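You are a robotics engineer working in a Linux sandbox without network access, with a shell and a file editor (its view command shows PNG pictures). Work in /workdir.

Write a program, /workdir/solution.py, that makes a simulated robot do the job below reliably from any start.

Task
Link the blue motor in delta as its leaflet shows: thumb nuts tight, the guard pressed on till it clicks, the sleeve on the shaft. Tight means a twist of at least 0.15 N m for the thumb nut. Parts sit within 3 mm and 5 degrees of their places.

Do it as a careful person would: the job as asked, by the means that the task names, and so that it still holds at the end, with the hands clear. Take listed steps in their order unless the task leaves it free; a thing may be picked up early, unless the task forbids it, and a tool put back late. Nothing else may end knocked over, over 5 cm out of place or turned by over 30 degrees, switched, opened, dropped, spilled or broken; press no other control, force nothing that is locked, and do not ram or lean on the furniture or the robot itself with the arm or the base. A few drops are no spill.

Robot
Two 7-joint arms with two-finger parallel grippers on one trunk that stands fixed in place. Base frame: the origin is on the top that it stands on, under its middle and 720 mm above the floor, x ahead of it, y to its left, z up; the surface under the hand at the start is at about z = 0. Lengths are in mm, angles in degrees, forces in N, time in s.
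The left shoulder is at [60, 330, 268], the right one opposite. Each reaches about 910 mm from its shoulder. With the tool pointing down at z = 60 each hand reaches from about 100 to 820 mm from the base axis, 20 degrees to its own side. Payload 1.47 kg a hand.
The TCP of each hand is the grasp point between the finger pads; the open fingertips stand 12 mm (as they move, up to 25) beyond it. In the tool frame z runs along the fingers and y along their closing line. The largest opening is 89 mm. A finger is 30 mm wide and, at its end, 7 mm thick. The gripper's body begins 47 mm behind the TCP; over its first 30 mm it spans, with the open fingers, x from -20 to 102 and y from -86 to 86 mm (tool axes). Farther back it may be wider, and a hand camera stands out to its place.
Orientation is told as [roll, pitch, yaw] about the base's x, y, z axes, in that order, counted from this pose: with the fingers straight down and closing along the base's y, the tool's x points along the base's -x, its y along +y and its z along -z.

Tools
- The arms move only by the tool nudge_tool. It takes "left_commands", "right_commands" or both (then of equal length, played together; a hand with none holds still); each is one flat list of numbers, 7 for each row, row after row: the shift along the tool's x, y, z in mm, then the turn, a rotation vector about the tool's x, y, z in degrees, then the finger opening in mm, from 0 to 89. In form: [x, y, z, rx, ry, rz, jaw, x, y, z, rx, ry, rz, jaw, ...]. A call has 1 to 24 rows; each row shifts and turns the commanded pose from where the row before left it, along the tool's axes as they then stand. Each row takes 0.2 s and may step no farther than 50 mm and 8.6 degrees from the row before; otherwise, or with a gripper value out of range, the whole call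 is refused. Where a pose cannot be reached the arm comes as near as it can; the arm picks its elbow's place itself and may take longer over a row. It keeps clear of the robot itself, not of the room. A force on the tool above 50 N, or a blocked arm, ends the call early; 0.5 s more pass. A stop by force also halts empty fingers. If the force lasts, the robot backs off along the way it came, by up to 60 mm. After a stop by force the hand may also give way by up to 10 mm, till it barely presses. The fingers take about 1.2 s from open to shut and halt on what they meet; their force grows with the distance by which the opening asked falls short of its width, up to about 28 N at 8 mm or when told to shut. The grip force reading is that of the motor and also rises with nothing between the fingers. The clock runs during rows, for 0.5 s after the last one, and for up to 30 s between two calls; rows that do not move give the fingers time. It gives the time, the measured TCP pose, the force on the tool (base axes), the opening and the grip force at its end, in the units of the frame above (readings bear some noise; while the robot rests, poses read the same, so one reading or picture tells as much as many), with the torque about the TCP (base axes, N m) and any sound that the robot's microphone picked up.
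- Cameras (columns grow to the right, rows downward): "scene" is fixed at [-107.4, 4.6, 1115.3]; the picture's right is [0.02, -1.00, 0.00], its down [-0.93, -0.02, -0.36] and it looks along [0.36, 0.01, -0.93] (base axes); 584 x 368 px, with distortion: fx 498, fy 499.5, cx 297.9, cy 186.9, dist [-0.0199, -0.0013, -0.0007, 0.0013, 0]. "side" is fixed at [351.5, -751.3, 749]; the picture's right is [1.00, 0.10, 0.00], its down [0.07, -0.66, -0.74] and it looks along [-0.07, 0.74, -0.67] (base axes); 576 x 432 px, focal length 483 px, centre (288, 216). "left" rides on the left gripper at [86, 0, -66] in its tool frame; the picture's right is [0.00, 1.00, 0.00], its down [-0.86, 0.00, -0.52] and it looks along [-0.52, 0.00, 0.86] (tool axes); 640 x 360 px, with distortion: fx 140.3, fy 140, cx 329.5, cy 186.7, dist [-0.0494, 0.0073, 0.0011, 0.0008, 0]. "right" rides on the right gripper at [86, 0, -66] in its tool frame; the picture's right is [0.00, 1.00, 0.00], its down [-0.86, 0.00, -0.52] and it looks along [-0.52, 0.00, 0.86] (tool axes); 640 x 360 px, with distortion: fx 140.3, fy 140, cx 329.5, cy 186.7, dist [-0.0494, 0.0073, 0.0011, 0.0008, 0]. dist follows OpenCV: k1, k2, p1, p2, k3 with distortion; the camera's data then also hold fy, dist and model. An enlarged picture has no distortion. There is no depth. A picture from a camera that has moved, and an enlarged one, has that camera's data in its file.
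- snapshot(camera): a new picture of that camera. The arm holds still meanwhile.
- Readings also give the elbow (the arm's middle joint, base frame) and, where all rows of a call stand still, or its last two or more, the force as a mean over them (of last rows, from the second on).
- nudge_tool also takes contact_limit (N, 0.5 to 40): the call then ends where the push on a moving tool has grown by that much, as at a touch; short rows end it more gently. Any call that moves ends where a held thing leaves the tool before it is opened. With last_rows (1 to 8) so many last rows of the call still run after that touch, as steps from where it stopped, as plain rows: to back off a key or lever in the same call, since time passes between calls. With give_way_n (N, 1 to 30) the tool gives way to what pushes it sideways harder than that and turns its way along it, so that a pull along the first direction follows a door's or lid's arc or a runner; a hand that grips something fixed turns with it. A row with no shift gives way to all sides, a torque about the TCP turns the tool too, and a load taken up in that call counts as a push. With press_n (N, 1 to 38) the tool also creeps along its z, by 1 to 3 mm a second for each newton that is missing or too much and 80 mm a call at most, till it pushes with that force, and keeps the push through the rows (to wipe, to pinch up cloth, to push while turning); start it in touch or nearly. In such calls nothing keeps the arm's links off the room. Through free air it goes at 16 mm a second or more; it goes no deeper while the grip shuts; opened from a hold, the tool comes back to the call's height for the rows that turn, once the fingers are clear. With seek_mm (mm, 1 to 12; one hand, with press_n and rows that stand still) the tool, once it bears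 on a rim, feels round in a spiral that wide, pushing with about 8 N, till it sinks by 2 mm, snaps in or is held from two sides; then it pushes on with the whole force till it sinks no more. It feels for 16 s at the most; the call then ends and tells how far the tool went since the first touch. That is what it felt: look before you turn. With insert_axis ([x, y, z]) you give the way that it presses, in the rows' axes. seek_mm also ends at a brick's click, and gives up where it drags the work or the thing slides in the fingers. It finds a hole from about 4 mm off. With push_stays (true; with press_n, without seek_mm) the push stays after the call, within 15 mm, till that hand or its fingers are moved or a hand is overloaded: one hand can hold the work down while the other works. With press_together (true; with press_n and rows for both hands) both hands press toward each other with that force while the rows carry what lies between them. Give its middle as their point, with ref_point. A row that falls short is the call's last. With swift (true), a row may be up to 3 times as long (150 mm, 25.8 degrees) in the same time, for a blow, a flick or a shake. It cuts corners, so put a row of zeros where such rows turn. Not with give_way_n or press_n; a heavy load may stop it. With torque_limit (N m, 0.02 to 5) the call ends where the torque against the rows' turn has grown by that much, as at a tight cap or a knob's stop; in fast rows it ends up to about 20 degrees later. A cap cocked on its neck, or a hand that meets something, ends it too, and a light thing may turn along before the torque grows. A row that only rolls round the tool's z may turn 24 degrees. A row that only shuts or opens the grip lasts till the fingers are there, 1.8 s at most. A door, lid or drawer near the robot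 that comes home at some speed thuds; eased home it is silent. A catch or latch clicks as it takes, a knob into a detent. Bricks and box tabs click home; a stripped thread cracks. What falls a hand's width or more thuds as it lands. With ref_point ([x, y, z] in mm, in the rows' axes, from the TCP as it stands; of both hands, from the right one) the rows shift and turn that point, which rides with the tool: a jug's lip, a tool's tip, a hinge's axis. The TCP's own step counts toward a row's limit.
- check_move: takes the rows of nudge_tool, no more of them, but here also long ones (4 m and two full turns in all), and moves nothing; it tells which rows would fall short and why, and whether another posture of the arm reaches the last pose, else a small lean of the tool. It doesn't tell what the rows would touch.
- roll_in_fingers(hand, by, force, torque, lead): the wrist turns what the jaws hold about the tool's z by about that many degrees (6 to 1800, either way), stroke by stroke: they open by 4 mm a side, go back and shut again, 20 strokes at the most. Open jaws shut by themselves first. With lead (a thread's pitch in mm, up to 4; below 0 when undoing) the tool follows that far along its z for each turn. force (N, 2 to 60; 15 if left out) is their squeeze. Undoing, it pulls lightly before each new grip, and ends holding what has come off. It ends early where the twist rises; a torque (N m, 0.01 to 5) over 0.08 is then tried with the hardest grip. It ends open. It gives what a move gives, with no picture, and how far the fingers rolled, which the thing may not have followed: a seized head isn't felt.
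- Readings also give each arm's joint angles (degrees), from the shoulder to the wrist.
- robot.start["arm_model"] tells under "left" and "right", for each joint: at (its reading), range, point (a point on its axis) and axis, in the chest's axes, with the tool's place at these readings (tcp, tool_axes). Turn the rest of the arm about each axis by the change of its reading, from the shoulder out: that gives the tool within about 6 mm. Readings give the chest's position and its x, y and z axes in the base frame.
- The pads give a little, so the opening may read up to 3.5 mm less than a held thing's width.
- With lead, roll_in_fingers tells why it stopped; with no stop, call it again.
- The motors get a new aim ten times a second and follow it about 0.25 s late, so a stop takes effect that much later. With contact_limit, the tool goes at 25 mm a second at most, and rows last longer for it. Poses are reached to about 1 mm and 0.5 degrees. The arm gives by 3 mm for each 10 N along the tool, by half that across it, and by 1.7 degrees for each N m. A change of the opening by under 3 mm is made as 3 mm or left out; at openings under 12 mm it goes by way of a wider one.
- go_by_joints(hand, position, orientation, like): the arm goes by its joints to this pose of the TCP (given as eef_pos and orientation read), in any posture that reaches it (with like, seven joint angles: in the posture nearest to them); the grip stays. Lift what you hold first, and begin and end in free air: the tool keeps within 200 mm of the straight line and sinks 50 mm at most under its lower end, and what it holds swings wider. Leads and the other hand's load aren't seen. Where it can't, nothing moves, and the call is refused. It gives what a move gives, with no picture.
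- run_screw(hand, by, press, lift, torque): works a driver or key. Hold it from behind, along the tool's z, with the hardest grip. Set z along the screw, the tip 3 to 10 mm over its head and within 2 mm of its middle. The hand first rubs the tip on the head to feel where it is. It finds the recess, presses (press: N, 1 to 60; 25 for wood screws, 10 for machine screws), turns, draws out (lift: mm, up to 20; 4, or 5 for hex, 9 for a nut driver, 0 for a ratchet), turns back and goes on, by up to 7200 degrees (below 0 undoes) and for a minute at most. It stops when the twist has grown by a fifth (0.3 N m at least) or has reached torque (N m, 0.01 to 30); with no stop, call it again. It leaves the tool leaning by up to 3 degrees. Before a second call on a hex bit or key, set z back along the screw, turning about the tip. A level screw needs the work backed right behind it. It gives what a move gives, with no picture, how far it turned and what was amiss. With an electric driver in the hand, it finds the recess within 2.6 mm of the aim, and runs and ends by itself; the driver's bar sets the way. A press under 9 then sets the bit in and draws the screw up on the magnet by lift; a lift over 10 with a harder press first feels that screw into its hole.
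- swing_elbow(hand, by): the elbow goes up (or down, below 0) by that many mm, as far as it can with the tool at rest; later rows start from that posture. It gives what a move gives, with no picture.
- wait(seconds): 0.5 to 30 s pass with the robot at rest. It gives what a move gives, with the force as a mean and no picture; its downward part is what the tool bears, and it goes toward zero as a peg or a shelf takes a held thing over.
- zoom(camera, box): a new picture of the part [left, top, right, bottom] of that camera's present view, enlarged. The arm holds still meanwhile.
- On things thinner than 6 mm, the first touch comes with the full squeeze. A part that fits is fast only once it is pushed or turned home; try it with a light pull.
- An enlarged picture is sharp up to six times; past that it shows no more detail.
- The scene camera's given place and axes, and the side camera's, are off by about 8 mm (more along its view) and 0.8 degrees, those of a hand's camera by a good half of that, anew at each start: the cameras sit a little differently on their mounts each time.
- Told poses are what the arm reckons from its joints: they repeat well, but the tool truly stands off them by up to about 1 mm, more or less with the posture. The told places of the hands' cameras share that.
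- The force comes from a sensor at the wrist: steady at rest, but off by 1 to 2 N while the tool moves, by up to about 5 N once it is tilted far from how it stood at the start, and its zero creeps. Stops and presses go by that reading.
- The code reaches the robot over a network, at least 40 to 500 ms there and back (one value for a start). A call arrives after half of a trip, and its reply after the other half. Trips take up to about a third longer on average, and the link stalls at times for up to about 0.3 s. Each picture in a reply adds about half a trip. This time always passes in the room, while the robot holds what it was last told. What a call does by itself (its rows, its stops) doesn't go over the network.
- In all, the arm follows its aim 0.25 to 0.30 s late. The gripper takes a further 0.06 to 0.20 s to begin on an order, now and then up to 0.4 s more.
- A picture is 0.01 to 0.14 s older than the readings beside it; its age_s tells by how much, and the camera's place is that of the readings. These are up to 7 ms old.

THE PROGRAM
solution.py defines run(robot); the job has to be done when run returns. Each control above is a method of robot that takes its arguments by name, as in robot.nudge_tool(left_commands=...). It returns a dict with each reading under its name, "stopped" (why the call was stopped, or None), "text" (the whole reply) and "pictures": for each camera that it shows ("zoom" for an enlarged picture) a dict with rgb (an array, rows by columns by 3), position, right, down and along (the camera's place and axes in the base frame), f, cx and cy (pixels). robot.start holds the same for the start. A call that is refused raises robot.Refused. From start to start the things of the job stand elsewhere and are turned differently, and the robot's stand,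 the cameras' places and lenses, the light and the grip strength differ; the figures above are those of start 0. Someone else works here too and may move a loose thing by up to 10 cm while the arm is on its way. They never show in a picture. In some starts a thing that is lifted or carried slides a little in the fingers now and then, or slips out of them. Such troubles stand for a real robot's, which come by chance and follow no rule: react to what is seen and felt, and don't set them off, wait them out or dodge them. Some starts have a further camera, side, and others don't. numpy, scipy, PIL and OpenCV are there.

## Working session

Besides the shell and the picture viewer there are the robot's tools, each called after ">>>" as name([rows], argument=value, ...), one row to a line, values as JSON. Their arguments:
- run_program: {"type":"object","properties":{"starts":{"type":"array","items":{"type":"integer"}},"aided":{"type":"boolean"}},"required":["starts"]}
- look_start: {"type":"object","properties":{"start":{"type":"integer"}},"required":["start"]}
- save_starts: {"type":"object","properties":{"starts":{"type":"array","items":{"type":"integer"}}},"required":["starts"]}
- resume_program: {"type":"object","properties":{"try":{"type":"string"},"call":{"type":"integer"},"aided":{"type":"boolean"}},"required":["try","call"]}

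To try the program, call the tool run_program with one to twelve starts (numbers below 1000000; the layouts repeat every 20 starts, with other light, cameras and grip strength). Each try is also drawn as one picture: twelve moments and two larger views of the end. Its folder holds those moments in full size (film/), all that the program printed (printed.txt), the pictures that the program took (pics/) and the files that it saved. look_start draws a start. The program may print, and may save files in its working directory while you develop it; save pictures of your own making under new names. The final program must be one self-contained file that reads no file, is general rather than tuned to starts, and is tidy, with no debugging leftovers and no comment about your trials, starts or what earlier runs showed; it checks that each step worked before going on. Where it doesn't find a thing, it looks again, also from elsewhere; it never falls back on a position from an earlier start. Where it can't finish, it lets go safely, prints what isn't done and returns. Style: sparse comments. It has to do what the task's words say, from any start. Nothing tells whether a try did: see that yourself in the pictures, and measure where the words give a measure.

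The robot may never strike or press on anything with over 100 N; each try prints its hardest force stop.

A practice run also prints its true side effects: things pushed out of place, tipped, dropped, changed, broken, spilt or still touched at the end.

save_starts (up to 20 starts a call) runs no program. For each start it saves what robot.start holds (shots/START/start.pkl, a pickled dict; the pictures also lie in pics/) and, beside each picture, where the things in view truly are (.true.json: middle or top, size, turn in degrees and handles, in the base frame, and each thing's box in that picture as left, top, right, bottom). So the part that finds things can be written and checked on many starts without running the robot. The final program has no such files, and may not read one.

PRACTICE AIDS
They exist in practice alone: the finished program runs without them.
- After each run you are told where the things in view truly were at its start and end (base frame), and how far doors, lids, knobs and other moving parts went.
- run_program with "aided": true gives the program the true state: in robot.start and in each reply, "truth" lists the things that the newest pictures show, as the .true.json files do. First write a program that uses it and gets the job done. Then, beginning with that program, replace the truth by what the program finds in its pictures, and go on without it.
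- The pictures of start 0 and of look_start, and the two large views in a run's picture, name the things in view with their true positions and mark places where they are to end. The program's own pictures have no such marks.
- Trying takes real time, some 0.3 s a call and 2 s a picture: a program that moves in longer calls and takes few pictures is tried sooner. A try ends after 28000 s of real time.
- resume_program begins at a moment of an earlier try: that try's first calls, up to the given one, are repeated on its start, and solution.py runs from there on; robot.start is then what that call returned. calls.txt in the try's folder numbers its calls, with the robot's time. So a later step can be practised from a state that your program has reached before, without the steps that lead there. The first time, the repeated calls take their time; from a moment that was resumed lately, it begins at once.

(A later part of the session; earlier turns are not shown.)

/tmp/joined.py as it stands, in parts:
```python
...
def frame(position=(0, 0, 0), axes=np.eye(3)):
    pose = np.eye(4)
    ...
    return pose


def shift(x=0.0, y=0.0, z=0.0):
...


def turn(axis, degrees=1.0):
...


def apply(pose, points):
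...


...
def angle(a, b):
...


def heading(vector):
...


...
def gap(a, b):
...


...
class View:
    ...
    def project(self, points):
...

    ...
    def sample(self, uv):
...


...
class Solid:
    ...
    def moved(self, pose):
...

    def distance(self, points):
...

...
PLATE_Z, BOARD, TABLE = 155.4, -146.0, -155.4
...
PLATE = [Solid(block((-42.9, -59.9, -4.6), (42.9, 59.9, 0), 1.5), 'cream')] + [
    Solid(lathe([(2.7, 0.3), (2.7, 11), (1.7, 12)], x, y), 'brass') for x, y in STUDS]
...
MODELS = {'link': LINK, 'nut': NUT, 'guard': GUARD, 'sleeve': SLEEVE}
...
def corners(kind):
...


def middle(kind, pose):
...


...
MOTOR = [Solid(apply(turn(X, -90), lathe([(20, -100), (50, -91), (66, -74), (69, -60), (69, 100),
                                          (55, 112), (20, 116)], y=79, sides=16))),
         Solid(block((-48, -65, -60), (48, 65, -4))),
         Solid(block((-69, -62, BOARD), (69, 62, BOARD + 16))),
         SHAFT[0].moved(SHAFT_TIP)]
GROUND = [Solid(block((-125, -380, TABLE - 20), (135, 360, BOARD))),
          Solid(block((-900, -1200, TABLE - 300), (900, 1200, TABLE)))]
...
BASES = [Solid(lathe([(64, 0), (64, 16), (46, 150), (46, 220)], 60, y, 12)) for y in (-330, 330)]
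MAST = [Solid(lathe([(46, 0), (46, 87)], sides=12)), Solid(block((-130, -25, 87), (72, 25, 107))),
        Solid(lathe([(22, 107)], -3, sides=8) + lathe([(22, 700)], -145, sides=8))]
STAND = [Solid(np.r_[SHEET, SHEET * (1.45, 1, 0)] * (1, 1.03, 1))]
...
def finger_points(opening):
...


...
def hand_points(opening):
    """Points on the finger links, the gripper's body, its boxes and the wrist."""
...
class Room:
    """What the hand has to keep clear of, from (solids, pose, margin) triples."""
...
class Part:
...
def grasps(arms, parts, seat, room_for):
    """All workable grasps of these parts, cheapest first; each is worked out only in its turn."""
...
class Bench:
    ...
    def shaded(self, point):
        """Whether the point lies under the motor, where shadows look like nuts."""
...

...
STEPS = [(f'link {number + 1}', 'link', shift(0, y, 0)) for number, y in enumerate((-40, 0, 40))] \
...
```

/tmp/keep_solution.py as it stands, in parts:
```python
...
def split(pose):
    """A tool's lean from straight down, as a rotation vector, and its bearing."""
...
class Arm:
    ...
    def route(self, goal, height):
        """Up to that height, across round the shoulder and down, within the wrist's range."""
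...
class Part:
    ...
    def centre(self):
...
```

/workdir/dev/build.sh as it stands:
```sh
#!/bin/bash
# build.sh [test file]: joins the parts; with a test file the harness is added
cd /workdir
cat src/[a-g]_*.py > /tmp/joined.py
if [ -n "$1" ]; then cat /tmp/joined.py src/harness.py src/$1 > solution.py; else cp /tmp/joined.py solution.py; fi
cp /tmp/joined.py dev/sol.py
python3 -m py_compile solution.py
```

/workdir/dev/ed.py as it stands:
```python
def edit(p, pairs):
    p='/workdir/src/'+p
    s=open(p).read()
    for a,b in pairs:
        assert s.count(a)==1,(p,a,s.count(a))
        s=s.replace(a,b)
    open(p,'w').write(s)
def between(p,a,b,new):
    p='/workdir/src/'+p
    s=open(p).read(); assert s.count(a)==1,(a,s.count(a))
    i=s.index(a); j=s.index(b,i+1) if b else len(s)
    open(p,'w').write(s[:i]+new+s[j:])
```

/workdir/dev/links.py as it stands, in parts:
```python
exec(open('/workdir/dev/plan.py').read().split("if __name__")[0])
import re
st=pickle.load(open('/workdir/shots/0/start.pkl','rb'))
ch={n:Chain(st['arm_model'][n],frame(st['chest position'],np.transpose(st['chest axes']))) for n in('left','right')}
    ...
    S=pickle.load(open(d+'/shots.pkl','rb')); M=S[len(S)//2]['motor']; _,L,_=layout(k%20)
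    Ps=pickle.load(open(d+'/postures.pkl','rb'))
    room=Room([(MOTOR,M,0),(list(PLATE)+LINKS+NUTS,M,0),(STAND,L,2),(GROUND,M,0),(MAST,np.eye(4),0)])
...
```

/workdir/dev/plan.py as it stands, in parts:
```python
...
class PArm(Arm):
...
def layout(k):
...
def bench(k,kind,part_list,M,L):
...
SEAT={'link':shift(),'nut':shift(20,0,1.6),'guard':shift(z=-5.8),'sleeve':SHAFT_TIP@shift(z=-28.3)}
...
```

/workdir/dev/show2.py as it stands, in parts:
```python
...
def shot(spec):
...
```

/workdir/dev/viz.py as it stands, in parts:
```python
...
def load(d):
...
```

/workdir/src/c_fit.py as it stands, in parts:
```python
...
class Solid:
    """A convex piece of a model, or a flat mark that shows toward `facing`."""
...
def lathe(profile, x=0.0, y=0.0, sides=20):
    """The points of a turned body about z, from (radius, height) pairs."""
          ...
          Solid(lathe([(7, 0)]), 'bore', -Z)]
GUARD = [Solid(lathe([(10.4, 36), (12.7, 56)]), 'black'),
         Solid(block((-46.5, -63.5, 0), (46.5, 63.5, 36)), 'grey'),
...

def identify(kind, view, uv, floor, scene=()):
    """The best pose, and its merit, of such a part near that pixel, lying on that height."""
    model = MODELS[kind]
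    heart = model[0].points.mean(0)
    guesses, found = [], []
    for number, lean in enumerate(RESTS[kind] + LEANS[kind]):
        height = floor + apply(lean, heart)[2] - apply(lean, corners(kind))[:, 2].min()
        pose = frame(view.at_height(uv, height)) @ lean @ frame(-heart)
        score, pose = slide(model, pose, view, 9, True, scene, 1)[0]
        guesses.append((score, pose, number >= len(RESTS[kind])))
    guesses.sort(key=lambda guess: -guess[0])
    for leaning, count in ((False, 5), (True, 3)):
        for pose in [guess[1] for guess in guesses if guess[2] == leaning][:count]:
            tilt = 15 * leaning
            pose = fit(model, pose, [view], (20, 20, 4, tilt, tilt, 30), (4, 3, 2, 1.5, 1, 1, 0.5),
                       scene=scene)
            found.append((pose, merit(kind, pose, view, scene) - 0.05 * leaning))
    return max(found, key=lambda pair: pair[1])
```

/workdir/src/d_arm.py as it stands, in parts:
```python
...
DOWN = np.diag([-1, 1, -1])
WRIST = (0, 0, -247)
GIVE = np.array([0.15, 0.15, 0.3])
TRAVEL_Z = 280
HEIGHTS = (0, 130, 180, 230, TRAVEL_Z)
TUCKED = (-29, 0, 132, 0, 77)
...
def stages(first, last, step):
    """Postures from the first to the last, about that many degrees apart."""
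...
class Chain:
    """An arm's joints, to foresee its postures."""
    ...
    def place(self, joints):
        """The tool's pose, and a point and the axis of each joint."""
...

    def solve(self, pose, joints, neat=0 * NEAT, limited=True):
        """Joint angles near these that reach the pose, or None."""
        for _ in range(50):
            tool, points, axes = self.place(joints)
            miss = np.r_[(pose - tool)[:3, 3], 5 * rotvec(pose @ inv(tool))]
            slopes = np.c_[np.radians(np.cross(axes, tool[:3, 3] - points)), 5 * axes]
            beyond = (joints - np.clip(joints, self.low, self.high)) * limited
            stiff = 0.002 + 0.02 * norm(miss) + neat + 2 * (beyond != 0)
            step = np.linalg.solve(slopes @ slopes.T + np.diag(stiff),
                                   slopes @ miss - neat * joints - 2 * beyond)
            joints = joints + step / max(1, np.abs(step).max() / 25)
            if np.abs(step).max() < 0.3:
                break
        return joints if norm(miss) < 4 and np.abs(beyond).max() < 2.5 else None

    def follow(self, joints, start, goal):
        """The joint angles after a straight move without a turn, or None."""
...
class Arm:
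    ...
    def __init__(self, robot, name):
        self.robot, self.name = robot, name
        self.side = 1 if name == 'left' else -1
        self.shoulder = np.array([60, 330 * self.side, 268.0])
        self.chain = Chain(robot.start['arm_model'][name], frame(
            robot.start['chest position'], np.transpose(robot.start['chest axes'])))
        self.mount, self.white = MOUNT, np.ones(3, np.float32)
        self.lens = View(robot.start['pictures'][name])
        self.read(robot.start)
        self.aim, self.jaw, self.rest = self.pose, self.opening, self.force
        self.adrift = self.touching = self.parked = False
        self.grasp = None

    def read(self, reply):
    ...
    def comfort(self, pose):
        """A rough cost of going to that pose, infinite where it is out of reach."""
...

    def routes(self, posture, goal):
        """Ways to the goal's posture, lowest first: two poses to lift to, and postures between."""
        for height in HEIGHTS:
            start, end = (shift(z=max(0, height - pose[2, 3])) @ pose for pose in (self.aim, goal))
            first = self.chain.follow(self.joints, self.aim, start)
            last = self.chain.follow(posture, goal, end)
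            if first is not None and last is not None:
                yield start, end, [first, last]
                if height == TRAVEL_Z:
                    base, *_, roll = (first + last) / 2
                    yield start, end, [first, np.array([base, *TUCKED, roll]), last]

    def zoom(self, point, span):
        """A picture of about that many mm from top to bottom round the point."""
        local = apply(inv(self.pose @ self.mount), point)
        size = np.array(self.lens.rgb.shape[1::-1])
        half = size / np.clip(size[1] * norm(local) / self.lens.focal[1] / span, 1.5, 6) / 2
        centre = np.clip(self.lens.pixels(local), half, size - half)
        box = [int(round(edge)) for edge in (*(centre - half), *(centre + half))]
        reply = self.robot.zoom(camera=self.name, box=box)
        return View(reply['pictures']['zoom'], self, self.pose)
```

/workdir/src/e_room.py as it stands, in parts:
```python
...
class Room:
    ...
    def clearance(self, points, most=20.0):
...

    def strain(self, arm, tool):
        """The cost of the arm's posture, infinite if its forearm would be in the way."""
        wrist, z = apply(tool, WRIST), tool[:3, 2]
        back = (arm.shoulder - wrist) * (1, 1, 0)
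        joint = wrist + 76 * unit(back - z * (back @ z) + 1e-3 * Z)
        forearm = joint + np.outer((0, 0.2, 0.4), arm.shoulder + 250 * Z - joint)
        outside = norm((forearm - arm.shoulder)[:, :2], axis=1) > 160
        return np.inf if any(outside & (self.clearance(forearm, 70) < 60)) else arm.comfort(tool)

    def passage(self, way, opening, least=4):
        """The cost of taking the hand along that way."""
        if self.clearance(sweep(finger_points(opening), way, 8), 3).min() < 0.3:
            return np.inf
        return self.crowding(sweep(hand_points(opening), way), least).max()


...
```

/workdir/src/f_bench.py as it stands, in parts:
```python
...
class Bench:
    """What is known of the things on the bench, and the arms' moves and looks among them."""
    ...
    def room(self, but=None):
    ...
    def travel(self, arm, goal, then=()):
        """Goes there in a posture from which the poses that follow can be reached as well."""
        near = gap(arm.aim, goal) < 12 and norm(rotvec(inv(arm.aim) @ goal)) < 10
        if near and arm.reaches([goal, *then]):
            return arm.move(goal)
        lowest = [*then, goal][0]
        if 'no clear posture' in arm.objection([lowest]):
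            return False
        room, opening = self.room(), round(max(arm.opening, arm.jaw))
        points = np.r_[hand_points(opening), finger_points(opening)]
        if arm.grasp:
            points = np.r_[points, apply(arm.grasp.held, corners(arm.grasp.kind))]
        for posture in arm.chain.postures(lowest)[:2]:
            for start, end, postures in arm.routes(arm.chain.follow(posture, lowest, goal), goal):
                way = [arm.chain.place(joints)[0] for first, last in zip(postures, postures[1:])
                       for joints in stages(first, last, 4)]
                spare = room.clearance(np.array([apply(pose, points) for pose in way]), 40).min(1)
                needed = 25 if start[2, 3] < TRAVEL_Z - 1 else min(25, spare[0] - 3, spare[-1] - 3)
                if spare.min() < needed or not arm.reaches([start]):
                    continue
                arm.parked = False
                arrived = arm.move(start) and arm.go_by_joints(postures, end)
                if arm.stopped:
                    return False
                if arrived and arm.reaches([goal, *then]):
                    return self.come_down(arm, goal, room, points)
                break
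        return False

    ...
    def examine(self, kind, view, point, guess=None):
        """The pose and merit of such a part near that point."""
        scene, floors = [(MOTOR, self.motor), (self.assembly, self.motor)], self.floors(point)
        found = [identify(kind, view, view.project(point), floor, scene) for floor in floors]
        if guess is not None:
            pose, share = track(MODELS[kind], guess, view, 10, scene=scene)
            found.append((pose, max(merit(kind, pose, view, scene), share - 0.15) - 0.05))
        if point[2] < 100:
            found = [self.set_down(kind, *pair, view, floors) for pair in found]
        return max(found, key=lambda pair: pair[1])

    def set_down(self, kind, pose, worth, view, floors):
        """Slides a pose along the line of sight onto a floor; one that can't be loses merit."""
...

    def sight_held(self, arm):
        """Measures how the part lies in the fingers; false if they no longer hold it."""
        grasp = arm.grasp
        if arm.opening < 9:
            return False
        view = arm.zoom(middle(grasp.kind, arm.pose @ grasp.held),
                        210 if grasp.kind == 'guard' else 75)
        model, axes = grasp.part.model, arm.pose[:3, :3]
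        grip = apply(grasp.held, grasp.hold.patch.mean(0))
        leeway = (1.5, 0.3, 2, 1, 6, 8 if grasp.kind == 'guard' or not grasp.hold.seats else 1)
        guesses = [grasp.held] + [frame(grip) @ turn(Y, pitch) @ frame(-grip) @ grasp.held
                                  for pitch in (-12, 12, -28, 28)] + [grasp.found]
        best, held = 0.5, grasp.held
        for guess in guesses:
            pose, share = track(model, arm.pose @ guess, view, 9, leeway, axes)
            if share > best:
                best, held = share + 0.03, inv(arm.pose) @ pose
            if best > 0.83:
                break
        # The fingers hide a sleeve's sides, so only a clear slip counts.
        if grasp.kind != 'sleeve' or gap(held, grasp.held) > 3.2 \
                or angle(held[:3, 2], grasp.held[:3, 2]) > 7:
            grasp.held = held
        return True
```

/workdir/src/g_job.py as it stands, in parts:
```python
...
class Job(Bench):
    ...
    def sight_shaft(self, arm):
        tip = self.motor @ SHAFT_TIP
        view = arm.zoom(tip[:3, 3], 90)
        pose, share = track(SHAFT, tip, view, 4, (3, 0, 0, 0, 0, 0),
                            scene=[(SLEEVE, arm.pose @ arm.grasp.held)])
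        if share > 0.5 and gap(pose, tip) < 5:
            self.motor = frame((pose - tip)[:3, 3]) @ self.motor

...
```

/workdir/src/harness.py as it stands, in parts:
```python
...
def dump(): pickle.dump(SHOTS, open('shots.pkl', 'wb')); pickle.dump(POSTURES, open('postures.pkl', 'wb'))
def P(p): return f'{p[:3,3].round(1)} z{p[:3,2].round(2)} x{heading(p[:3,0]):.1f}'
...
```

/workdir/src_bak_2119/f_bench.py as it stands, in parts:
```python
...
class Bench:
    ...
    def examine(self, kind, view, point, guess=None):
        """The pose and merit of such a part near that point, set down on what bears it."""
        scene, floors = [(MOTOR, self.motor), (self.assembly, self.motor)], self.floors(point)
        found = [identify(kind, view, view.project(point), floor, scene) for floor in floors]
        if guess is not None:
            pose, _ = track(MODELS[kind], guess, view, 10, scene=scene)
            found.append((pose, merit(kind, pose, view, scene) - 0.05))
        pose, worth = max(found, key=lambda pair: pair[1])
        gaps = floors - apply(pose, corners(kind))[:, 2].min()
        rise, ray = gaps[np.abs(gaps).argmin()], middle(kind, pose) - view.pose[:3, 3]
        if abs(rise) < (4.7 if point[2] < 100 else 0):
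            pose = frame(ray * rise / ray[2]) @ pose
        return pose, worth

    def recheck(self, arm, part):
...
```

```bash
cd /workdir/runs && for d in 02[03458]_start*; do grep -n "held thing left\|left the tool" $d/log.txt | while read l; do n=$(echo "$l" | cut -d: -f1); echo "== $d $(head -$n $d/log.txt | grep '=====' | tail -1 | cut -c18-40)"; sed -n "$((n-1)),$((n))p" $d/log.txt | cut -c1-150; tail -n +$n $d/log.txt | grep -m1 "^pick" | cut -c1-90; done; done 2>/dev/null | head -150
```

```text
== 020_start10 thumb nut 1 t=259.2 rea
  #202 t=296.2 l n=1 [279.3, -28.4, 202.0] [-0.1, -6.8, 165.2] F [0.9, 2.2, -29.5] Tz -0.03 o 19.6 q 36 -4 19 125 6 64 38 ez 564  {"left joints allow 
  #204 t=297.5 l n=8 [282.1, -33.5, 294.8] [0.2, -6.3, 163.5] F [-0.2, 0.2, -0.7] Tz 0.0 o 0.0 q 36 -7 19 112 6 79 37 ez 565  {'stopped': 'stopped in 
pick right nut hold 0 [ 180.3 -148.3   44.4] z[ 0. -0. -1.] x7.7
== 020_start13 guard t=2102.0 real=331
  #1490 t=2126.6 l n=1 [322.8, 347.4, 75.0] [0.0, 0.2, 117.3] F [-0.2, -0.4, 0.1] Tz -0.04 o 25.5 q 14 -26 -22 169 -16 36 -56 ez 553  {"left joints al
  #1491 t=2128.1 l n=4 [323.7, 347.5, 135.7] [0.0, -0.2, 117.4] F [0.3, -0.1, 0.2] Tz -0.03 o 0.0 q 14 -37 -18 164 -14 52 -55 ez 532  {'stopped': 'sto
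pick -> WARN
== 020_start4 guard t=2032.9 real=300
pick -> True
  #1196 t=2064.7 l n=11 [308.8, 256.6, 277.6] [-0.1, 0.0, 142.2] F [-0.1, -2.2, 0.0] Tz 0.01 o 0.0 q 13 -44 2 146 2 79 -23 ez 514  {'stopped': 'stoppe
pick left guard hold 8 [310.5 259.6  74.1] z[ 0.  0. -1.] x-41.9
== 020_start6 shaft sleeve t=1203.6 r
  #675 t=1235.3 r n=6 [341.9, -456.2, 88.3] [0.0, 11.5, 179.8] F [-0.2, 0.1, -0.3] Tz -0.01 o 32.8 q -13 -24 -16 169 -3 24 -26 ez 557  {"right joints 
  #676 t=1236.7 r n=6 [343.7, -455.4, 71.4] [0.0, 11.4, 179.7] F [-0.3, -0.2, -0.5] Tz 0.03 o 0.0 q -11 -19 -17 169 -1 19 -27 ez 561 {'contact_limit':
pick right sleeve hold 0 [ 474.5 -574.7   32. ] z[ 0.08  0.06 -0.99] x-144.0
== 020_start7 thumb nut 4 t=737.6 rea
  #451 t=755.6 l n=1 [395.4, -91.0, 43.5] [0.1, 0.2, 176.0] F [0.5, 0.1, -0.3] Tz -0.01 o 20.4 q 57 28 -6 112 4 40 45 ez 503  {"left joints allow a tu
  #452 t=757.4 l n=4 [396.2, -90.6, 104.2] [-0.2, -0.1, 176.0] F [0.3, -0.2, -0.7] Tz -0.01 o 0.0 q 57 22 -6 110 3 48 45 ez 521  {'stopped': 'stopped 
pick -> WARN
== 025_start103 guard t=1414.0 real=184
  #1033 t=1445.5 l n=1 [410.1, 235.2, 75.5] [-0.4, 0.0, 135.0] F [0.5, 0.1, 0.5] Tz 0.04 o 25.5 q 15 -4 0 150 -1 34 -29 ez 564   
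  #1034 t=1447.0 l n=4 [409.9, 235.2, 135.5] [0.0, -0.1, 135.0] F [0.4, 0.0, 0.4] Tz 0.01 o 0.0 q 15 -13 0 147 0 46 -30 ez 565  {'stopped': 'stopped i
pick -> WARN
== 025_start109 link 3 t=217.5 real=340
  #237 t=256.7 r n=0 [332.0, -314.2, 229.7] [0.2, 0.3, -135.2] F [-0.8, 0.4, -0.4] Tz 0.01 o 16.0 q 4 -41 -0 152 -0 69 -41 ez 524 {'like': '3 -41 0 15
  #239 t=257.9 r n=3 [333.0, -313.6, 131.5] [-0.3, -0.2, -135.1] F [-1.1, 0.1, -0.1] Tz 0.0 o 0.0 q 4 -32 -1 163 -0 49 -41 ez 544  {'stopped': 'stoppe
pick right link hold 0 [ 335.7 -309.1   36.2] z[ 0.  0. -1.] x-51.0
== 025_start115 thumb nut 5 t=1033.5 re
  #767 t=1139.2 r n=0 [580.0, -401.8, 114.9] [-37.3, 6.4, 103.1] F [0.8, -0.3, -0.4] Tz 0.02 o 19.1 q -52 15 34 142 -40 -12 94 ez 539 {'like': '-52 15
  #768 t=1140.8 r n=0 [548.1, -398.4, 59.3] [-23.3, -13.1, 80.2] F [-1.0, -3.7, -2.2] Tz 0.11 o 0.0 q -65 24 48 142 -26 1 106 ez 523 {'like': '-92 40 
pick right nut hold 0 [ 525.8 -449.6   27.6] z[ 0.23  0.75 -0.62] x73.2
== 028_start104 thumb nut 4 t=650.5 rea
  #517 t=674.6 r n=4 [404.0, -182.4, 280.1] [0.0, 0.0, 134.2] F [0.2, 0.1, -1.0] Tz -0.01 o 20.0 q 20 -20 3 128 1 72 68 ez 561   
  #518 t=676.2 r n=0 [279.4, -19.8, 279.8] [0.6, 0.2, -166.8] F [-4.3, 2.8, 0.7] Tz 0.05 o 0.0 q 52 -19 3 127 0 72 41 ez 562 {'like': '63 -19 0 127 0 
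pick right nut hold 1 [ 275.8 -180.8   42.9] z[-0. -0. -1.] x-17.2
== 028_start106 thumb nut 1 t=286.7 rea
  #298 t=320.2 r n=3 [131.1, -170.4, 230.1] [0.1, -18.0, -90.5] F [-0.7, 0.1, 0.6] Tz 0.03 o 20.7 q 69 -47 3 153 -3 91 -18 ez 507   
  #299 t=321.7 r n=0 [226.4, -97.6, 239.9] [-0.6, -19.5, -101.2] F [0.3, -2.2, -1.4] Tz -0.04 o 0.0 q 57 -21 2 134 -5 85 -18 ez 561 {'like': '54 -12 1
pick right nut hold 10 [ 400.  -181.1   37. ] z[-0.  0. -1.] x52.3
== 028_start112 thumb nut 4 t=706.3 rea
  #522 t=729.6 r n=4 [451.4, -361.5, 279.5] [-0.1, -0.3, -140.1] F [-0.3, -0.8, -0.8] Tz 0.0 o 20.4 q -3 -16 -2 125 -1 71 -44 ez 564   
  #523 t=731.6 r n=0 [407.9, -87.9, 280.4] [0.2, -0.3, -146.6] F [-1.8, 0.9, -0.6] Tz 0.0 o 0.0 q 37 -10 -2 119 -1 71 2 ez 566 {'like': '51 -8 0 117 0
pick right nut hold 11 [ 351.  -189.3   43.3] z[-0.  0. -1.] x30.3
== 028_start113 guard t=1425.3 real=214
pick -> True
  #1124 t=1455.2 l n=4 [320.9, 346.8, 277.6] [-0.2, 0.3, 117.6] F [0.2, -1.1, -0.5] Tz 0.05 o 0.0 q -4 -44 0 145 0 78 -66 ez 515  {'stopped': 'stopped
pick left guard hold 9 [325.2 345.7  75.4] z[ 0.  0. -1.] x-64.1
== 028_start128 link 1 t=102.7 real=231
pick -> True
  #155 t=153.5 l n=3 [258.8, 359.9, 106.6] [4.9, 0.0, 100.2] F [-0.4, 0.1, 0.0] Tz -0.02 o 0.0 q 31 -58 -46 171 -40 69 -57 ez 454  {'stopped': 'stoppe
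pick left link hold 0 [196.1 284.9  39.4] z[-0.31  0.   -0.95] x-0.5
== 028_start128 thumb nut 5 t=853.7 rea
  #637 t=878.0 r n=5 [281.3, -441.2, 280.6] [0.2, 51.9, -98.9] F [-1.0, -0.3, -0.1] Tz -0.09 o 19.2 q -58 -18 -1 134 31 106 -143 ez 563   
  #638 t=880.7 r n=0 [379.3, -381.6, 295.0] [-0.1, 3.2, -134.8] F [-0.7, -0.2, 0.0] Tz 0.01 o 0.0 q -11 -32 0 136 3 75 -57 ez 544 {'like': '-7 -29 0 1
pick right nut hold 1 [ 335.3 -246.6   43.7] z[-0. -0. -1.] x-18.0
```

```bash
cd /workdir/dev && python3 - <<'EOF'
from ed import *
edit('d_arm.py',[
("""    def solve(self, pose, joints, neat""",
"""    def forearm(self, joints):
        elbow, wrist = self.place(joints)[1][3:5]
        return wrist + np.outer(FOREARM, elbow - wrist)

    def solve(self, pose, joints, neat"""),
("WRIST = (0, 0, -247)\n","WRIST = (0, 0, -247)\nFOREARM = (0, 0.2, 0.4)\n"),
])
edit('e_room.py',[
("""    def strain(self, arm, tool):""",
"""    def elbow_room(self, arm, forearm):
        \"\"\"How far a forearm stays from things other than its own base.\"\"\"
        outside = norm((forearm - arm.shoulder)[..., :2], axis=-1) > 160
        return np.where(outside, self.clearance(forearm, 85) - 45, 40).min(-1)

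    def strain(self, arm, tool):"""),
("""        forearm = joint + np.outer((0, 0.2, 0.4), arm.shoulder + 250 * Z - joint)
        outside = norm((forearm - arm.shoulder)[:, :2], axis=1) > 160
        return np.inf if any(outside & (self.clearance(forearm, 70) < 60)) else arm.comfort(tool)
""","""        forearm = joint + np.outer(FOREARM, arm.shoulder + 250 * Z - joint)
        return np.inf if self.elbow_room(arm, forearm) < 15 else arm.comfort(tool)
"""),
])
edit('f_bench.py',[
("""        for posture in arm.chain.postures(lowest)[:2]:
            for start, end, postures in arm.routes(arm.chain.follow(posture, lowest, goal), goal):
                way = [arm.chain.place(joints)[0] for first, last in zip(postures, postures[1:])
                       for joints in stages(first, last, 4)]
                spare = room.clearance(np.array([apply(pose, points) for pose in way]), 40).min(1)
""","""        for posture in arm.chain.postures(lowest)[:2]:
            if room.elbow_room(arm, arm.chain.forearm(posture)) < 15:
                continue
            for start, end, postures in arm.routes(arm.chain.follow(posture, lowest, goal), goal):
                spare = room.spare(arm, postures, points)
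"""),
])
edit('e_room.py',[
("""    def passage(self, way, opening, least=4):""",
"""    def spare(self, arm, postures, points):
        \"\"\"The room round the forearm and these points of the tool, all along a move by joints.\"\"\"
        way = [joints for first, last in zip(postures, postures[1:])
               for joints in stages(first, last, 4)]
        hand = np.array([apply(arm.chain.place(joints)[0], points) for joints in way])
        forearm = np.array([arm.chain.forearm(joints) for joints in way])
        return np.minimum(self.clearance(hand, 40).min(1), self.elbow_room(arm, forearm))

    def passage(self, way, opening, least=4):"""),
])
edit('g_job.py',[("if share > 0.5 and gap(pose, tip) < 5:","if share > 0.3 and gap(pose, tip) < 5:")])
EOF
cat show2.py; python3 mouth.py 2>&1 | cut -c1-400 | tail -32
```

```text
"""show2.py run:n run:n ... [raw]: zooms with their best fits"""
from viz import *
raw='raw' in sys.argv; ims=[]; cache={}
def shot(spec):
    run,n=spec.split(':'); 
    if run not in cache: cache[run]=pickle.load(open(glob.glob(f'/workdir/runs/{run.replace("s","_start")}/shots.pkl')[0],'rb'))
    s=next(x for x in cache[run] if x['n']==int(n))
    s['pic']['rgb']=cv2.imdecode(s['pic']['jpg'],1)[...,::-1].copy()
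    a=FakeArm(s['arm']); a.mount=s['mount']; a.white=s['white']; a.opening=s['jaw']; s['view']=View(s['pic'],a,s['tool']); return s
def assembly(s): return list(PLATE)+[x.moved(st[2]) for st in STEPS[:s['done']] for x in MODELS[st[1]]]
def mosaic(ims,cols=None):
    H=max(i.shape[0] for i in ims); W=max(i.shape[1] for i in ims); cols=cols or (2 if len(ims)<=6 else 3)
    out=np.zeros((H*((len(ims)+cols-1)//cols),W*cols,3),np.uint8)
    for k,i in enumerate(ims): out[k//cols*H:k//cols*H+i.shape[0],k%cols*W:k%cols*W+i.shape[1]]=i
    cv2.imwrite('/workdir/pics/show.png',out[...,::-1])
if __name__=='__main__':
    for spec in [a for a in sys.argv[1:] if ':' in a]:
        s=shot(spec)
        if s['fits'] and not raw:
            k,pose,sc=max(s['fits'],key=lambda f:f[2])
            model=MODELS.get(k) or (SHAFT if k=='shaft' else assembly(s))
            ims.append(draw(s,model,pose,z=1,text=f"{spec} {s['tag']} {k} {sc:.2f}"))
        else: ims.append(draw(s,None,None,z=1,text=f"{spec} {s['tag']}"))
    mosaic(ims)
024s0 126:notice a85 cap 1.04 | 135:recheck a59 cap 0.89 | 142:sight_h a52 cap 1.06 | 177:push_ho a48 cap 0.98
024s1 120:notice a84 cap 1.03 | 131:recheck a57 cap 0.94 | 138:sight_h a50 cap 1.01 | 175:push_ho a47 cap 0.94
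024s11 123:notice a84 cap 1.08 | 135:recheck a60 cap 0.96 | 142:sight_h a51 cap 1.10 | 178:push_ho a46 cap 0.93
024s2 124:notice a85 cap 1.07 | 134:recheck a58 cap 0.91 | 141:sight_h a51 cap 1.03 | 178:push_ho a47 cap 0.93
024s7 121:notice a84 cap 1.03 | 130:recheck a70 open 0.66 | 137:sight_h a60 open 0.53 | 175:push_ho a46 cap 0.98
024s8 129:notice a84 cap 1.08 | 145:recheck a37 open 0.34 | 152:recheck a65 cap 0.98 | 159:sight_h a62 cap 1.06 | 196:push_ho a47 cap 0.95
025s100 123:notice a84 cap 1.03 | 833:recheck a48 cap 0.92 | 840:sight_h a38 cap 1.01 | 848:sight_h a38 cap 1.00 | 875:push_ho a47 cap 0.89
025s101 118:notice a85 cap 1.06 | 760:recheck a55 cap 0.97 | 767:sight_h a38 cap 0.99 | 775:sight_h a36 cap 1.01 | 802:push_ho a44 cap 0.93
025s102 125:notice a84 cap 1.00 | 848:recheck a51 cap 0.96 | 855:sight_h a40 cap 1.00 | 863:sight_h a36 cap 1.01 | 891:push_ho a44 cap 0.90
025s103 127:notice a85 cap 1.05 | 1090:recheck a48 cap 0.83 | 1097:sight_h a41 cap 1.16 | 1105:sight_h a45 cap 1.08 | 1109:sight_h a44 cap 1.08 | 1137:push_ho a46 cap 0.84
025s105 126:notice a85 cap 1.04 | 809:recheck a96 cap 1.01 | 816:sight_h a96 cap 0.98 | 833:recheck a58 cap 0.99 | 840:sight_h a37 cap 1.03 | 848:sight_h a37 cap 1.00 | 877:push_ho a46 cap 0.93
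025s108 126:notice a85 cap 1.07 | 815:recheck a38 open 0.36 | 833:recheck a86 cap 1.04 | 851:recheck a93 open 1.01 | 858:sight_h a97 cap 0.98 | 875:recheck a54 cap 0.99 | 882:sight_h a41 cap 1.01 | 890:sight_h a42 cap 1.01 | 917:push_ho a46 cap 0.98
025s109 126:notice a84 cap 0.99 | 896:recheck a95 open 1.00 | 903:sight_h a97 cap 1.04 | 920:recheck a53 cap 0.97 | 927:sight_h a41 cap 1.01 | 935:sight_h a42 cap 0.99 | 963:push_ho a46 cap 0.94
025s110 118:notice a85 cap 1.02 | 946:recheck a46 open 0.54 | 964:recheck a94 cap 0.99 | 971:sight_h a97 cap 1.24 | 988:recheck a54 cap 0.99 | 995:sight_h a38 cap 1.00 | 1003:sight_h a38 cap 1.01 | 1033:push_ho a45 cap 0.96
025s111 122:notice a84 cap 1.04 | 879:recheck a46 cap 0.96 | 886:sight_h a39 cap 1.00 | 894:sight_h a38 cap 0.99 | 921:push_ho a41 cap 0.97
025s115 119:notice a85 cap 1.04 | 1103:recheck a48 cap 0.91 | 1110:sight_h a41 cap 1.01 | 1118:sight_h a40 cap 1.01 | 1146:push_ho a45 cap 0.95
025s116 123:notice a84 cap 1.05 | 881:recheck a95 open 1.01 | 888:sight_h a97 open 0.93 | 905:recheck a54 cap 0.96 | 912:sight_h a40 cap 1.03 | 920:sight_h a40 cap 1.02 | 948:push_ho a44 cap 0.97
025s118 124:notice a85 cap 1.03 | 876:recheck a48 cap 0.86 | 883:sight_h a40 cap 1.15 | 891:sight_h a43 cap 1.11 | 920:push_ho a46 cap 0.90
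028s104 123:notice a84 cap 1.08 | 924:recheck a95 cap 1.01 | 931:sight_h a98 cap 0.98 | 948:recheck a54 cap 0.96 | 955:sight_h a38 cap 1.00 | 963:sight_h a38 cap 1.01 | 994:push_ho a44 cap 0.97
028s106 123:notice a85 cap 1.08
028s107 118:notice a84 cap 1.04 | 795:recheck a67 cap 0.72 | 802:recheck a55 open 0.61 | 809:recheck a68 cap 0.72 | 820:sight_h a43 cap 0.46 | 828:sight_h a43 cap 0.34 | 840:sight_h a43 cap 0.33 | 852:sight_h a43 cap 0.34 | 874:recheck a55 open 0.45 | 881:recheck a58 cap 0.99 | 888:sight_h a41 cap 1.01 | 896:sight_h a42 cap 1.01 | 925:push_ho a47 cap 0.95
028s112 122:notice a85 cap 1.00 | 887:recheck a57 cap 0.98 | 894:sight_h a45 cap 1.00 | 902:sight_h a45 cap 1.01 | 931:push_ho a46 cap 0.96
028s113 114:notice a85 cap 1.03 | 1182:recheck a64 open 0.62 | 1189:sight_h a51 open 0.46 | 1206:recheck a59 cap 1.01 | 1213:sight_h a41 cap 1.01 | 1221:sight_h a41 cap 1.03 | 1248:push_ho a46 cap 0.98
028s114 117:notice a84 cap 1.02 | 938:recheck a58 cap 0.93 | 949:sight_h a39 cap 0.97 | 957:sight_h a38 cap 0.97 | 984:push_ho a46 cap 0.97
028s117 977:notice a53 cap 1.00 | 984:recheck a95 open 0.99 | 991:sight_h a97 open 1.01 | 1008:recheck a58 cap 0.97 | 1015:sight_h a40 cap 1.00 | 1023:sight_h a40 cap 1.00 | 1052:push_ho a46 cap 0.94
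028s119 119:notice a84 cap 1.07 | 791:recheck a47 cap 0.84 | 798:sight_h a44 cap 1.00 | 806:sight_h a44 cap 1.00 | 833:push_ho a46 cap 0.93
028s125 837:notice a53 cap 1.01 | 991:recheck a94 open 1.01 | 998:sight_h a98 open 1.03 | 1015:recheck a58 cap 0.60 | 1022:recheck a66 open 0.53 | 1029:sight_h a53 open 0.34 | 1046:recheck a57 cap 1.00 | 1053:sight_h a38 cap 1.00 | 1061:sight_h a38 cap 1.00 | 1091:push_ho a45 cap 0.97
028s128 124:notice a85 cap 1.09
028s130 118:notice a85 cap 1.03 | 919:recheck a36 open 0.44 | 930:sight_h a35 cap 0.35 | 938:sight_h a36 cap 0.35 | 942:sight_h a35 cap 0.34 | 956:sight_h a47 cap 0.37 | 970:recheck a55 open 0.42 | 981:sight_h a56 open 0.31 | 998:recheck a58 cap 0.99 | 1005:sight_h a45 cap 1.00 | 1013:sight_h a43 cap 1.01 | 1042:push_ho a44 cap 0.95
028s135 117:notice a84 cap 1.07 | 988:recheck a46 cap 0.90 | 995:sight_h a40 cap 1.00 | 1003:sight_h a40 cap 1.00 | 1030:push_ho a45 cap 0.88
```

```bash
cd /workdir/dev && python3 - <<'EOF'
from ed import *
edit('c_fit.py',[
("""def identify(kind, view, uv, floor, scene=()):""",
"""def find_mouth(pose, view):
    \"\"\"The sleeve's pose with its open end the right way round, where the view tells.\"\"\"
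    eye = view.pose[:3, 3]
    near = min(pose, pose @ END_FOR_END, key=lambda end: norm(end[:3, 3] - eye))
    if angle(apply(inv(near), eye), -Z) > 72:
        return pose
    inner, rim = (np.median(view.sample(view.project(apply(near, [lathe([(r, 0)])])))[..., :2].sum(-1))
                  for r in (4, 8.7))
    return near if inner < 0.77 * rim else near @ END_FOR_END


def identify(kind, view, uv, floor, scene=()):"""),
("""GUARD = [Solid(lathe([(10.4""","""END_FOR_END = shift(z=32.7) @ turn(X, 180)
GUARD = [Solid(lathe([(10.4"""),
])
edit('f_bench.py',[
("""        return max(found, key=lambda pair: pair[1])

    def set_down""","""        pose, worth = max(found, key=lambda pair: pair[1])
        if kind == 'sleeve':
            turned = guess is not None and pose[:3, 2] @ guess[:3, 2] < 0
            pose = find_mouth(pose @ END_FOR_END if turned else pose, view)
        return pose, worth

    def set_down"""),
("""            grasp.held = held
        return True""","""            grasp.held = held
        if grasp.kind == 'sleeve':
            grasp.held = inv(arm.pose) @ find_mouth(arm.pose @ grasp.held, view)
        return True"""),
])
EOF
./build.sh t_full.py; cat > mouth2.py <<'EOF'
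from show2 import *
for run,ns in (('028s107',(795,802,809,820,828,874,881,888)),('028s130',(919,930,938,970,981,998,1005)),('028s125',(991,1015,1022,1029,1046))):
    out=[]
    for n in ns:
        s=shot(f'{run}:{n}'); pose=max([f for f in s['fits'] if f[0]=='sleeve'],key=lambda f:f[2])[1]
        p=find_mouth(pose,s['view']); out.append(f"{n} {heading(pose[:3,2]):.0f}->{heading(p[:3,2]):.0f}")
    print(run,' | '.join(out))
EOF
python3 mouth2.py
```

```text
028s107 795 90->-90 | 802 -90->-90 | 809 90->-90 | 820 90->-90 | 828 -91->89 | 874 -180->-180 | 881 -180->-180 | 888 -180->-180
028s130 919 -90->-90 | 930 90->-90 | 938 -91->89 | 970 135->135 | 981 135->135 | 998 89->89 | 1005 89->89
028s125 991 -90->-90 | 1015 0->-180 | 1022 -180->-180 | 1029 180->180 | 1046 -90->-90
```

```bash
cd /workdir/dev && python3 - <<'EOF'
from ed import *
between('d_arm.py',"    def routes(self, posture, goal):","    def zoom(self, point, span):",
'''    def lifts(self, pose, joints):
        """The pose raised to each height of travel that the arm reaches, with its posture."""
        for height in sorted({max(height, pose[2, 3]) for height in HEIGHTS}):
            raised = shift(z=height - pose[2, 3]) @ pose
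            joints, pose = self.chain.follow(joints, pose, raised), raised
            if joints is not None:
                yield raised, joints

    def routes(self, posture, goal):
        """Ways to the goal's posture, lowest first: two poses to lift to, and postures between."""
        found = []
        for (start, first), (end, last) in itertools.product(self.lifts(self.aim, self.joints),
                                                             self.lifts(goal, posture)):
            height = (start[2, 3] + end[2, 3]) / 2
            found.append((height, start, end, [first, last]))
            found.append((height + 60, start, end, [first, None, last]))
        for _, start, end, postures in sorted(found, key=lambda route: route[0]):
            if len(postures) == 3:
                base, *_, roll = (postures[0] + postures[2]) / 2
                tucked = np.array([base, *TUCKED, roll])
                high = self.chain.place(tucked)[0]
                low = shift(z=min(0, max(start[2, 3], end[2, 3]) + 15 - high[2, 3])) @ high
                postures[1] = self.chain.follow(tucked, high, low)
            if postures[1] is not None:
                yield start, end, postures

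''')
edit('d_arm.py',[("HEIGHTS = (0, 130, 180, 230, TRAVEL_Z)","HEIGHTS = (0, 130, 180, 215, 245, TRAVEL_Z)")])
edit('f_bench.py',[("""                needed = 25 if start[2, 3] < TRAVEL_Z - 1 else min(25, spare[0] - 3, spare[-1] - 3)
""","""                highest = min(start[2, 3], end[2, 3]) > TRAVEL_Z - 1
                needed = min(25, spare[0] - 3, spare[-1] - 3) if highest else 25
""")])
EOF
./build.sh t_full.py; cat > carry.py <<'EOF'
exec(open('/workdir/dev/plan.py').read().split("if __name__")[0])
st=pickle.load(open('/workdir/shots/0/start.pkl','rb'))
ch={n:Chain(st['arm_model'][n],frame(st['chest position'],np.transpose(st['chest axes']))) for n in('left','right')}
res=[]
for d in sorted(glob.glob('/workdir/runs/028_start*')):
    k=int(d.split('start')[1]); S=pickle.load(open(d+'/shots.pkl','rb')); _,L,_=layout(k%20)
    Ps=pickle.load(open(d+'/postures.pkl','rb')); out=[]
    for a,b,c in zip(S,S[1:],S[2:]):
        if not(a['tag']=='recheck' and b['tag']==c['tag']=='sight_held' and b['arm']==c['arm']): continue
        n=b['arm']; q=lambda m:np.array([p for p in Ps if p[0]<=m][-1][3 if n=='left' else 4])
        old=[ch[n].place(np.array(p[3 if n=='left' else 4]))[0][2,3] for p in Ps if b['n']<p[0]<c['n'] and p[2]==n]
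        arm=PArm(n); arm.chain=ch[n]; arm.joints=q(b['n']); arm.aim=ch[n].place(arm.joints)[0]
        M=b['motor']; asm=list(PLATE)+[x.moved(s[2]) for s in STEPS[:b['done']] for x in MODELS[s[1]]]
        B=Bench.__new__(Bench); B.motor=M; B.leaflet=(STAND,L,2); B.assembly=asm
        kind,held=b['held']; here=middle(kind,b['tool']@held); order=['link','nut','guard','sleeve']
        B.parts=[p for p in (Part(kk,P[0]) for kk,P,t in layout(k%20)[2] if order.index(kk)>=order.index(kind)) if norm((p.centre-here)[:2])>40]
        room=B.room(); o=round(b['jaw']); pts=np.r_[hand_points(o),finger_points(o),apply(held,corners(kind))]
        goal=ch[n].place(q(c['n']))[0]; t0=time.time(); got=None
        for i,(start,end,postures) in enumerate(arm.routes(q(c['n']),goal)):
            spare=room.spare(arm,postures,pts); highest=min(start[2,3],end[2,3])>TRAVEL_Z-1
            if spare.min()>=(min(25,spare[0]-3,spare[-1]-3) if highest else 25):
                zs=[ch[n].place(j)[0][2,3] for f,l in zip(postures,postures[1:]) for j in stages(f,l,4)]
                got=(start[2,3],end[2,3],len(postures),np.mean(zs),max(zs)); break
        res.append((kind,max(old),*(got or [np.nan]*5),time.time()-t0))
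        out.append(f"{kind[0]}{max(old):.0f}>"+(f"{got[0]:.0f}/{got[1]:.0f}{'v'*(got[2]-2)}" if got else 'NONE'))
    print(k,' '.join(out),flush=True)
for kind in order: print(kind,np.nanmean([r[1:] for r in res if r[0]==kind],0))
EOF
python3 carry.py
```

```text
104 l230>215/245 l248>180/245 l230>130/245 n231>180/280 n280>106/280 n281>180/280 n281>180/280 n281>245/245 n281>91/245v g281>280/280 s181>103/180
106 l230>130/245 l231>96/245 l230>180/245 n231>130/280 n280>130/280 n281>105/280 n280>180/280 n281>84/280
107 l241>130/245 l231>180/245 l231>215/245 n231>105/245 n281>130/280 n280>180/280 n281>104/280 n280>180/280 n280>180/280 g280>280/280 s180>104/180 s181>130/180
112 l230>98/245 l230>180/245 l231>130/280 n231>180/245 n280>130/280 n281>180/280 n280>180/280 n280>104/280 n301>280/280v g281>245/280 s181>103/180
113 l280>280/245 l241>98/245 l230>100/245 n231>215/245 n280>104/280 n280>180/280 n281>130/280 n281>105/280 n280>92/245v g280>136/280v s180>103/180
114 l230>97/245 l230>96/245 l230>130/245 n230>104/245 n281>130/280 n281>180/280 n281>103/280 n280>130/245v n281>92/245v g281>215/280 s181>104/180
117 l231>98/245 l231>97/245 l230>215/245 n230>130/280 n280>130/280 n281>130/280 n280>180/280 n280>180/280 n280>130/280 g280>245/280 s181>102/180
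119 l231>98/245 l230>130/245 l231>180/245 n231>130/245 n281>245/245 n280>105/280 n281>180/280 n281>180/280 n280>180/280 g280>245/280 s180>102/180
125 l230>180/245 l230>99/245 l230>98/245 n231>180/280 n280>105/280 n281>104/280 n281>180/280 n281>180/280 n293>96/280 g280>245/280 s181>103/180
128 l230>130/245 l230>96/245 l231>130/280 n230>105/245 n280>106/280 n280>130/280 n285>84/280 n281>104/280
130 l231>130/280 l230>180/245 l230>130/245 n230>180/280 n280>180/245 n280>180/280 n280>105/280 n310>94/245 n302>82/245v g281>245/280 s180>102/180 s180>92/180
135 l230>215/245 l230>98/245 l230>215/245 n230>96/280 n281>94/280 n281>130/280 n281>180/280 n384>130/245v n383>130/245v g280>245/280 s181>103/180
link [232.8  143.99 247.92   2.   203.69 249.26   0.11]
nut [276.15 142.35 271.5    2.11 212.61 274.18   0.18]
guard [280.49 238.13 280.     2.1  267.93 283.08   0.1 ]
sleeve [180.52 104.28 180.     2.   144.18 180.27   0.05]
```

```bash
cd /workdir/dev && cat > drops.py <<'EOF'
"""dropped nuts: fall near a carry, roll till they stop or meet something"""
exec(open('/workdir/dev/plan.py').read().split("if __name__")[0])
LAY=[layout(k) for k in range(20)]
def lying(c,yaw):
    R=turn(Z,yaw)@turn(Y,90); return frame(c)@R@frame(-np.array([0,0,17.]))
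def sample(rng):
    while True:
        k=rng.integers(20); M,L,items=LAY[k]
        nuts=[Ps[0] for kind,Ps,t in items if kind=='nut']; a=nuts[rng.integers(len(nuts))][:2,3]; t=rng.uniform(0,1)
        p=a*(1-t)+M[:2,3]*t+rng.normal(0,45,2); yaw=rng.uniform(0,360); way=np.array([-np.sin(np.radians(yaw)),np.cos(np.radians(yaw))])
        hard=Room([(BASES,np.eye(4),0),(MAST,np.eye(4),0),(MOTOR,M,0),(STAND,L,0),(GROUND[:1],M,-.2)]+[(MODELS[kk],Ps[0],0) for kk,Ps,t in items if kk in('guard','sleeve')])
        def at(p):
            on=GROUND[0].distance(np.array([*apply(inv(M),(*p,0))[:2],TABLE]))<0
            return lying((*p,10.3+9.4*on),yaw)
        if hard.clearance(apply(at(p),corners('nut'))).min()<0: continue
        hit=False; was=at(p)[2,3]
        for s in range(int(rng.exponential(90))):
            P=at(p+way)
            if P[2,3]<was-1: 
                if hard.clearance(apply(P,corners('nut'))).min()<0: p=p+way; continue
                was=P[2,3]
            elif hard.clearance(apply(P,corners('nut'))).min()<0: hit=True; break
            p=p+way
        P=at(p)
        if hard.clearance(apply(P,corners('nut'))).min()<0: continue
        return k,P,hit
if __name__=='__main__':
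  rng=np.random.default_rng(int(sys.argv[1])); bad=[]
  for n in range(int(sys.argv[2])):
    k,P,hit=sample(rng); M,L,items=LAY[k]; part=Part('nut',P)
    others=[Part(kk,Ps[0]) for kk,Ps,t in items if kk!='nut']
    b=bench(k,'nut',others+[part],M,L); seat=M@SEAT['nut']; t0=time.time()
    G=list(itertools.islice(grasps(arms,[part],seat,b.room),1)); dt=time.time()-t0
    if not G or G[0][0]>12:
        print(n,k,'M',M[:2,3].round(),'at',part.centre.round(),'loc',apply(inv(M),part.centre)[:2].round(),'hit' if hit else 'free','z%.0f'%(heading(P[:3,2])),'shaded' if b.shaded(part.centre) else '','%.1f'%G[0][0] if G else 'NONE','%.0fs'%dt,flush=True)
        if not G: bad.append((k,P))
  pickle.dump(bad,open(f'bad{sys.argv[1]}.pkl','wb')); print('done')
EOF
(timeout 560 python3 drops.py 1 120 > drops1.txt &) ; timeout 560 python3 drops.py 2 120 > drops2.txt; sleep 15; cat drops1.txt drops2.txt
```

```text
18 11 M [303. -40.] at [ 333. -138.   20.] loc [ 30. -98.] hit z104 shaded NONE 4s
22 12 M [353.  10.] at [313. -81.  20.] loc [-40. -91.] hit z12 shaded NONE 3s
25 19 M [303. -40.] at [ 318. -139.   20.] loc [ 15. -99.] hit z30 shaded NONE 2s
26 0 M [353.  60.] at [351. -44.  20.] loc [  -2. -104.] hit z33 shaded NONE 2s
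54 1 M [353.  10.] at [  96. -262.   10.] loc [-257. -272.] hit z118  NONE 0s
55 8 M [253.  10.] at [414. -70.  10.] loc [161. -80.] hit z-33  12.7 1s
64 11 M [303. -40.] at [ 469. -123.   10.] loc [166. -83.] hit z-52  NONE 1s
70 19 M [303. -40.] at [465. -81.  10.] loc [162. -41.] hit z-65  NONE 1s
73 18 M [353.  10.] at [328. -86.  20.] loc [-25. -96.] hit z-2 shaded NONE 2s
77 6 M [253. -40.] at [169. -54.  20.] loc [-84. -14.] hit z-31  NONE 1s
83 0 M [353.  60.] at [364. -37.  20.] loc [ 11. -97.] hit z12 shaded NONE 2s
89 19 M [303. -40.] at [384. -70.  20.] loc [ 81. -30.] hit z70  NONE 1s
92 11 M [303. -40.] at [ 137. -329.   10.] loc [-166. -289.] hit z115  NONE 0s
93 13 M [253. 110.] at [254.  11.  20.] loc [  1. -99.] hit z-5 shaded NONE 2s
98 1 M [353.  10.] at [323. -88.  20.] loc [-30. -98.] hit z19 shaded NONE 2s
108 3 M [353.  10.] at [374. 160.  20.] loc [ 21. 150.] hit z-27  12.8 1s
110 3 M [353.  10.] at [414. 158.  20.] loc [ 61. 148.] hit z-41  NONE 1s
113 7 M [303. 110.] at [350.  31.  20.] loc [ 47. -79.] hit z24 shaded NONE 2s
115 13 M [253. 110.] at [216.  19.  20.] loc [-37. -91.] hit z-9 shaded NONE 2s
done
7 16 M [253.  10.] at [320. -62.  20.] loc [ 67. -72.] hit z-13 shaded NONE 2s
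8 2 M [353. -40.] at [ 391. -130.   20.] loc [ 38. -90.] hit z-26 shaded NONE 2s
17 7 M [303. 110.] at [293.  12.  20.] loc [-10. -98.] hit z-10 shaded NONE 3s
27 18 M [353.  10.] at [371. -92.  20.] loc [  18. -102.] hit z65 shaded NONE 2s
31 13 M [253. 110.] at [336. 118.  20.] loc [83.  8.] hit z47  NONE 1s
36 17 M [253. -90.] at [ 406. -286.   10.] loc [ 153. -196.] free z-138  NONE 1s
38 19 M [303. -40.] at [388. -92.  20.] loc [ 85. -52.] hit z144  12.2 1s
41 5 M [253. -40.] at [ 202. -118.   20.] loc [-51. -78.] hit z-27 shaded NONE 2s
47 10 M [253.  10.] at [168.  16.  20.] loc [-85.   6.] hit z-42  NONE 1s
55 0 M [353.  60.] at [371. -46.  20.] loc [  18. -106.] free z-23  NONE 1s
61 10 M [253.  10.] at [324. -63.  20.] loc [ 71. -73.] hit z16 shaded NONE 1s
67 6 M [253. -40.] at [ 213. -132.   20.] loc [-40. -92.] hit z31 shaded NONE 2s
68 16 M [253.  10.] at [341.  21.  20.] loc [88. 11.] free z76  NONE 1s
81 9 M [253. -40.] at [ 205. -118.   20.] loc [-48. -78.] hit z-78 shaded NONE 3s
87 17 M [253. -90.] at [  54. -256.   10.] loc [-199. -166.] hit z-170  NONE 0s
96 8 M [253.  10.] at [276. -95.  20.] loc [  23. -105.] free z-42 shaded NONE 2s
100 4 M [253.  10.] at [303. -69.  20.] loc [ 50. -79.] hit z7 shaded NONE 2s
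101 7 M [303. 110.] at [325.  15.  20.] loc [ 22. -95.] hit z9 shaded NONE 2s
114 2 M [353. -40.] at [57. -5. 10.] loc [-296.   35.] hit z46  NONE 1s
done
```

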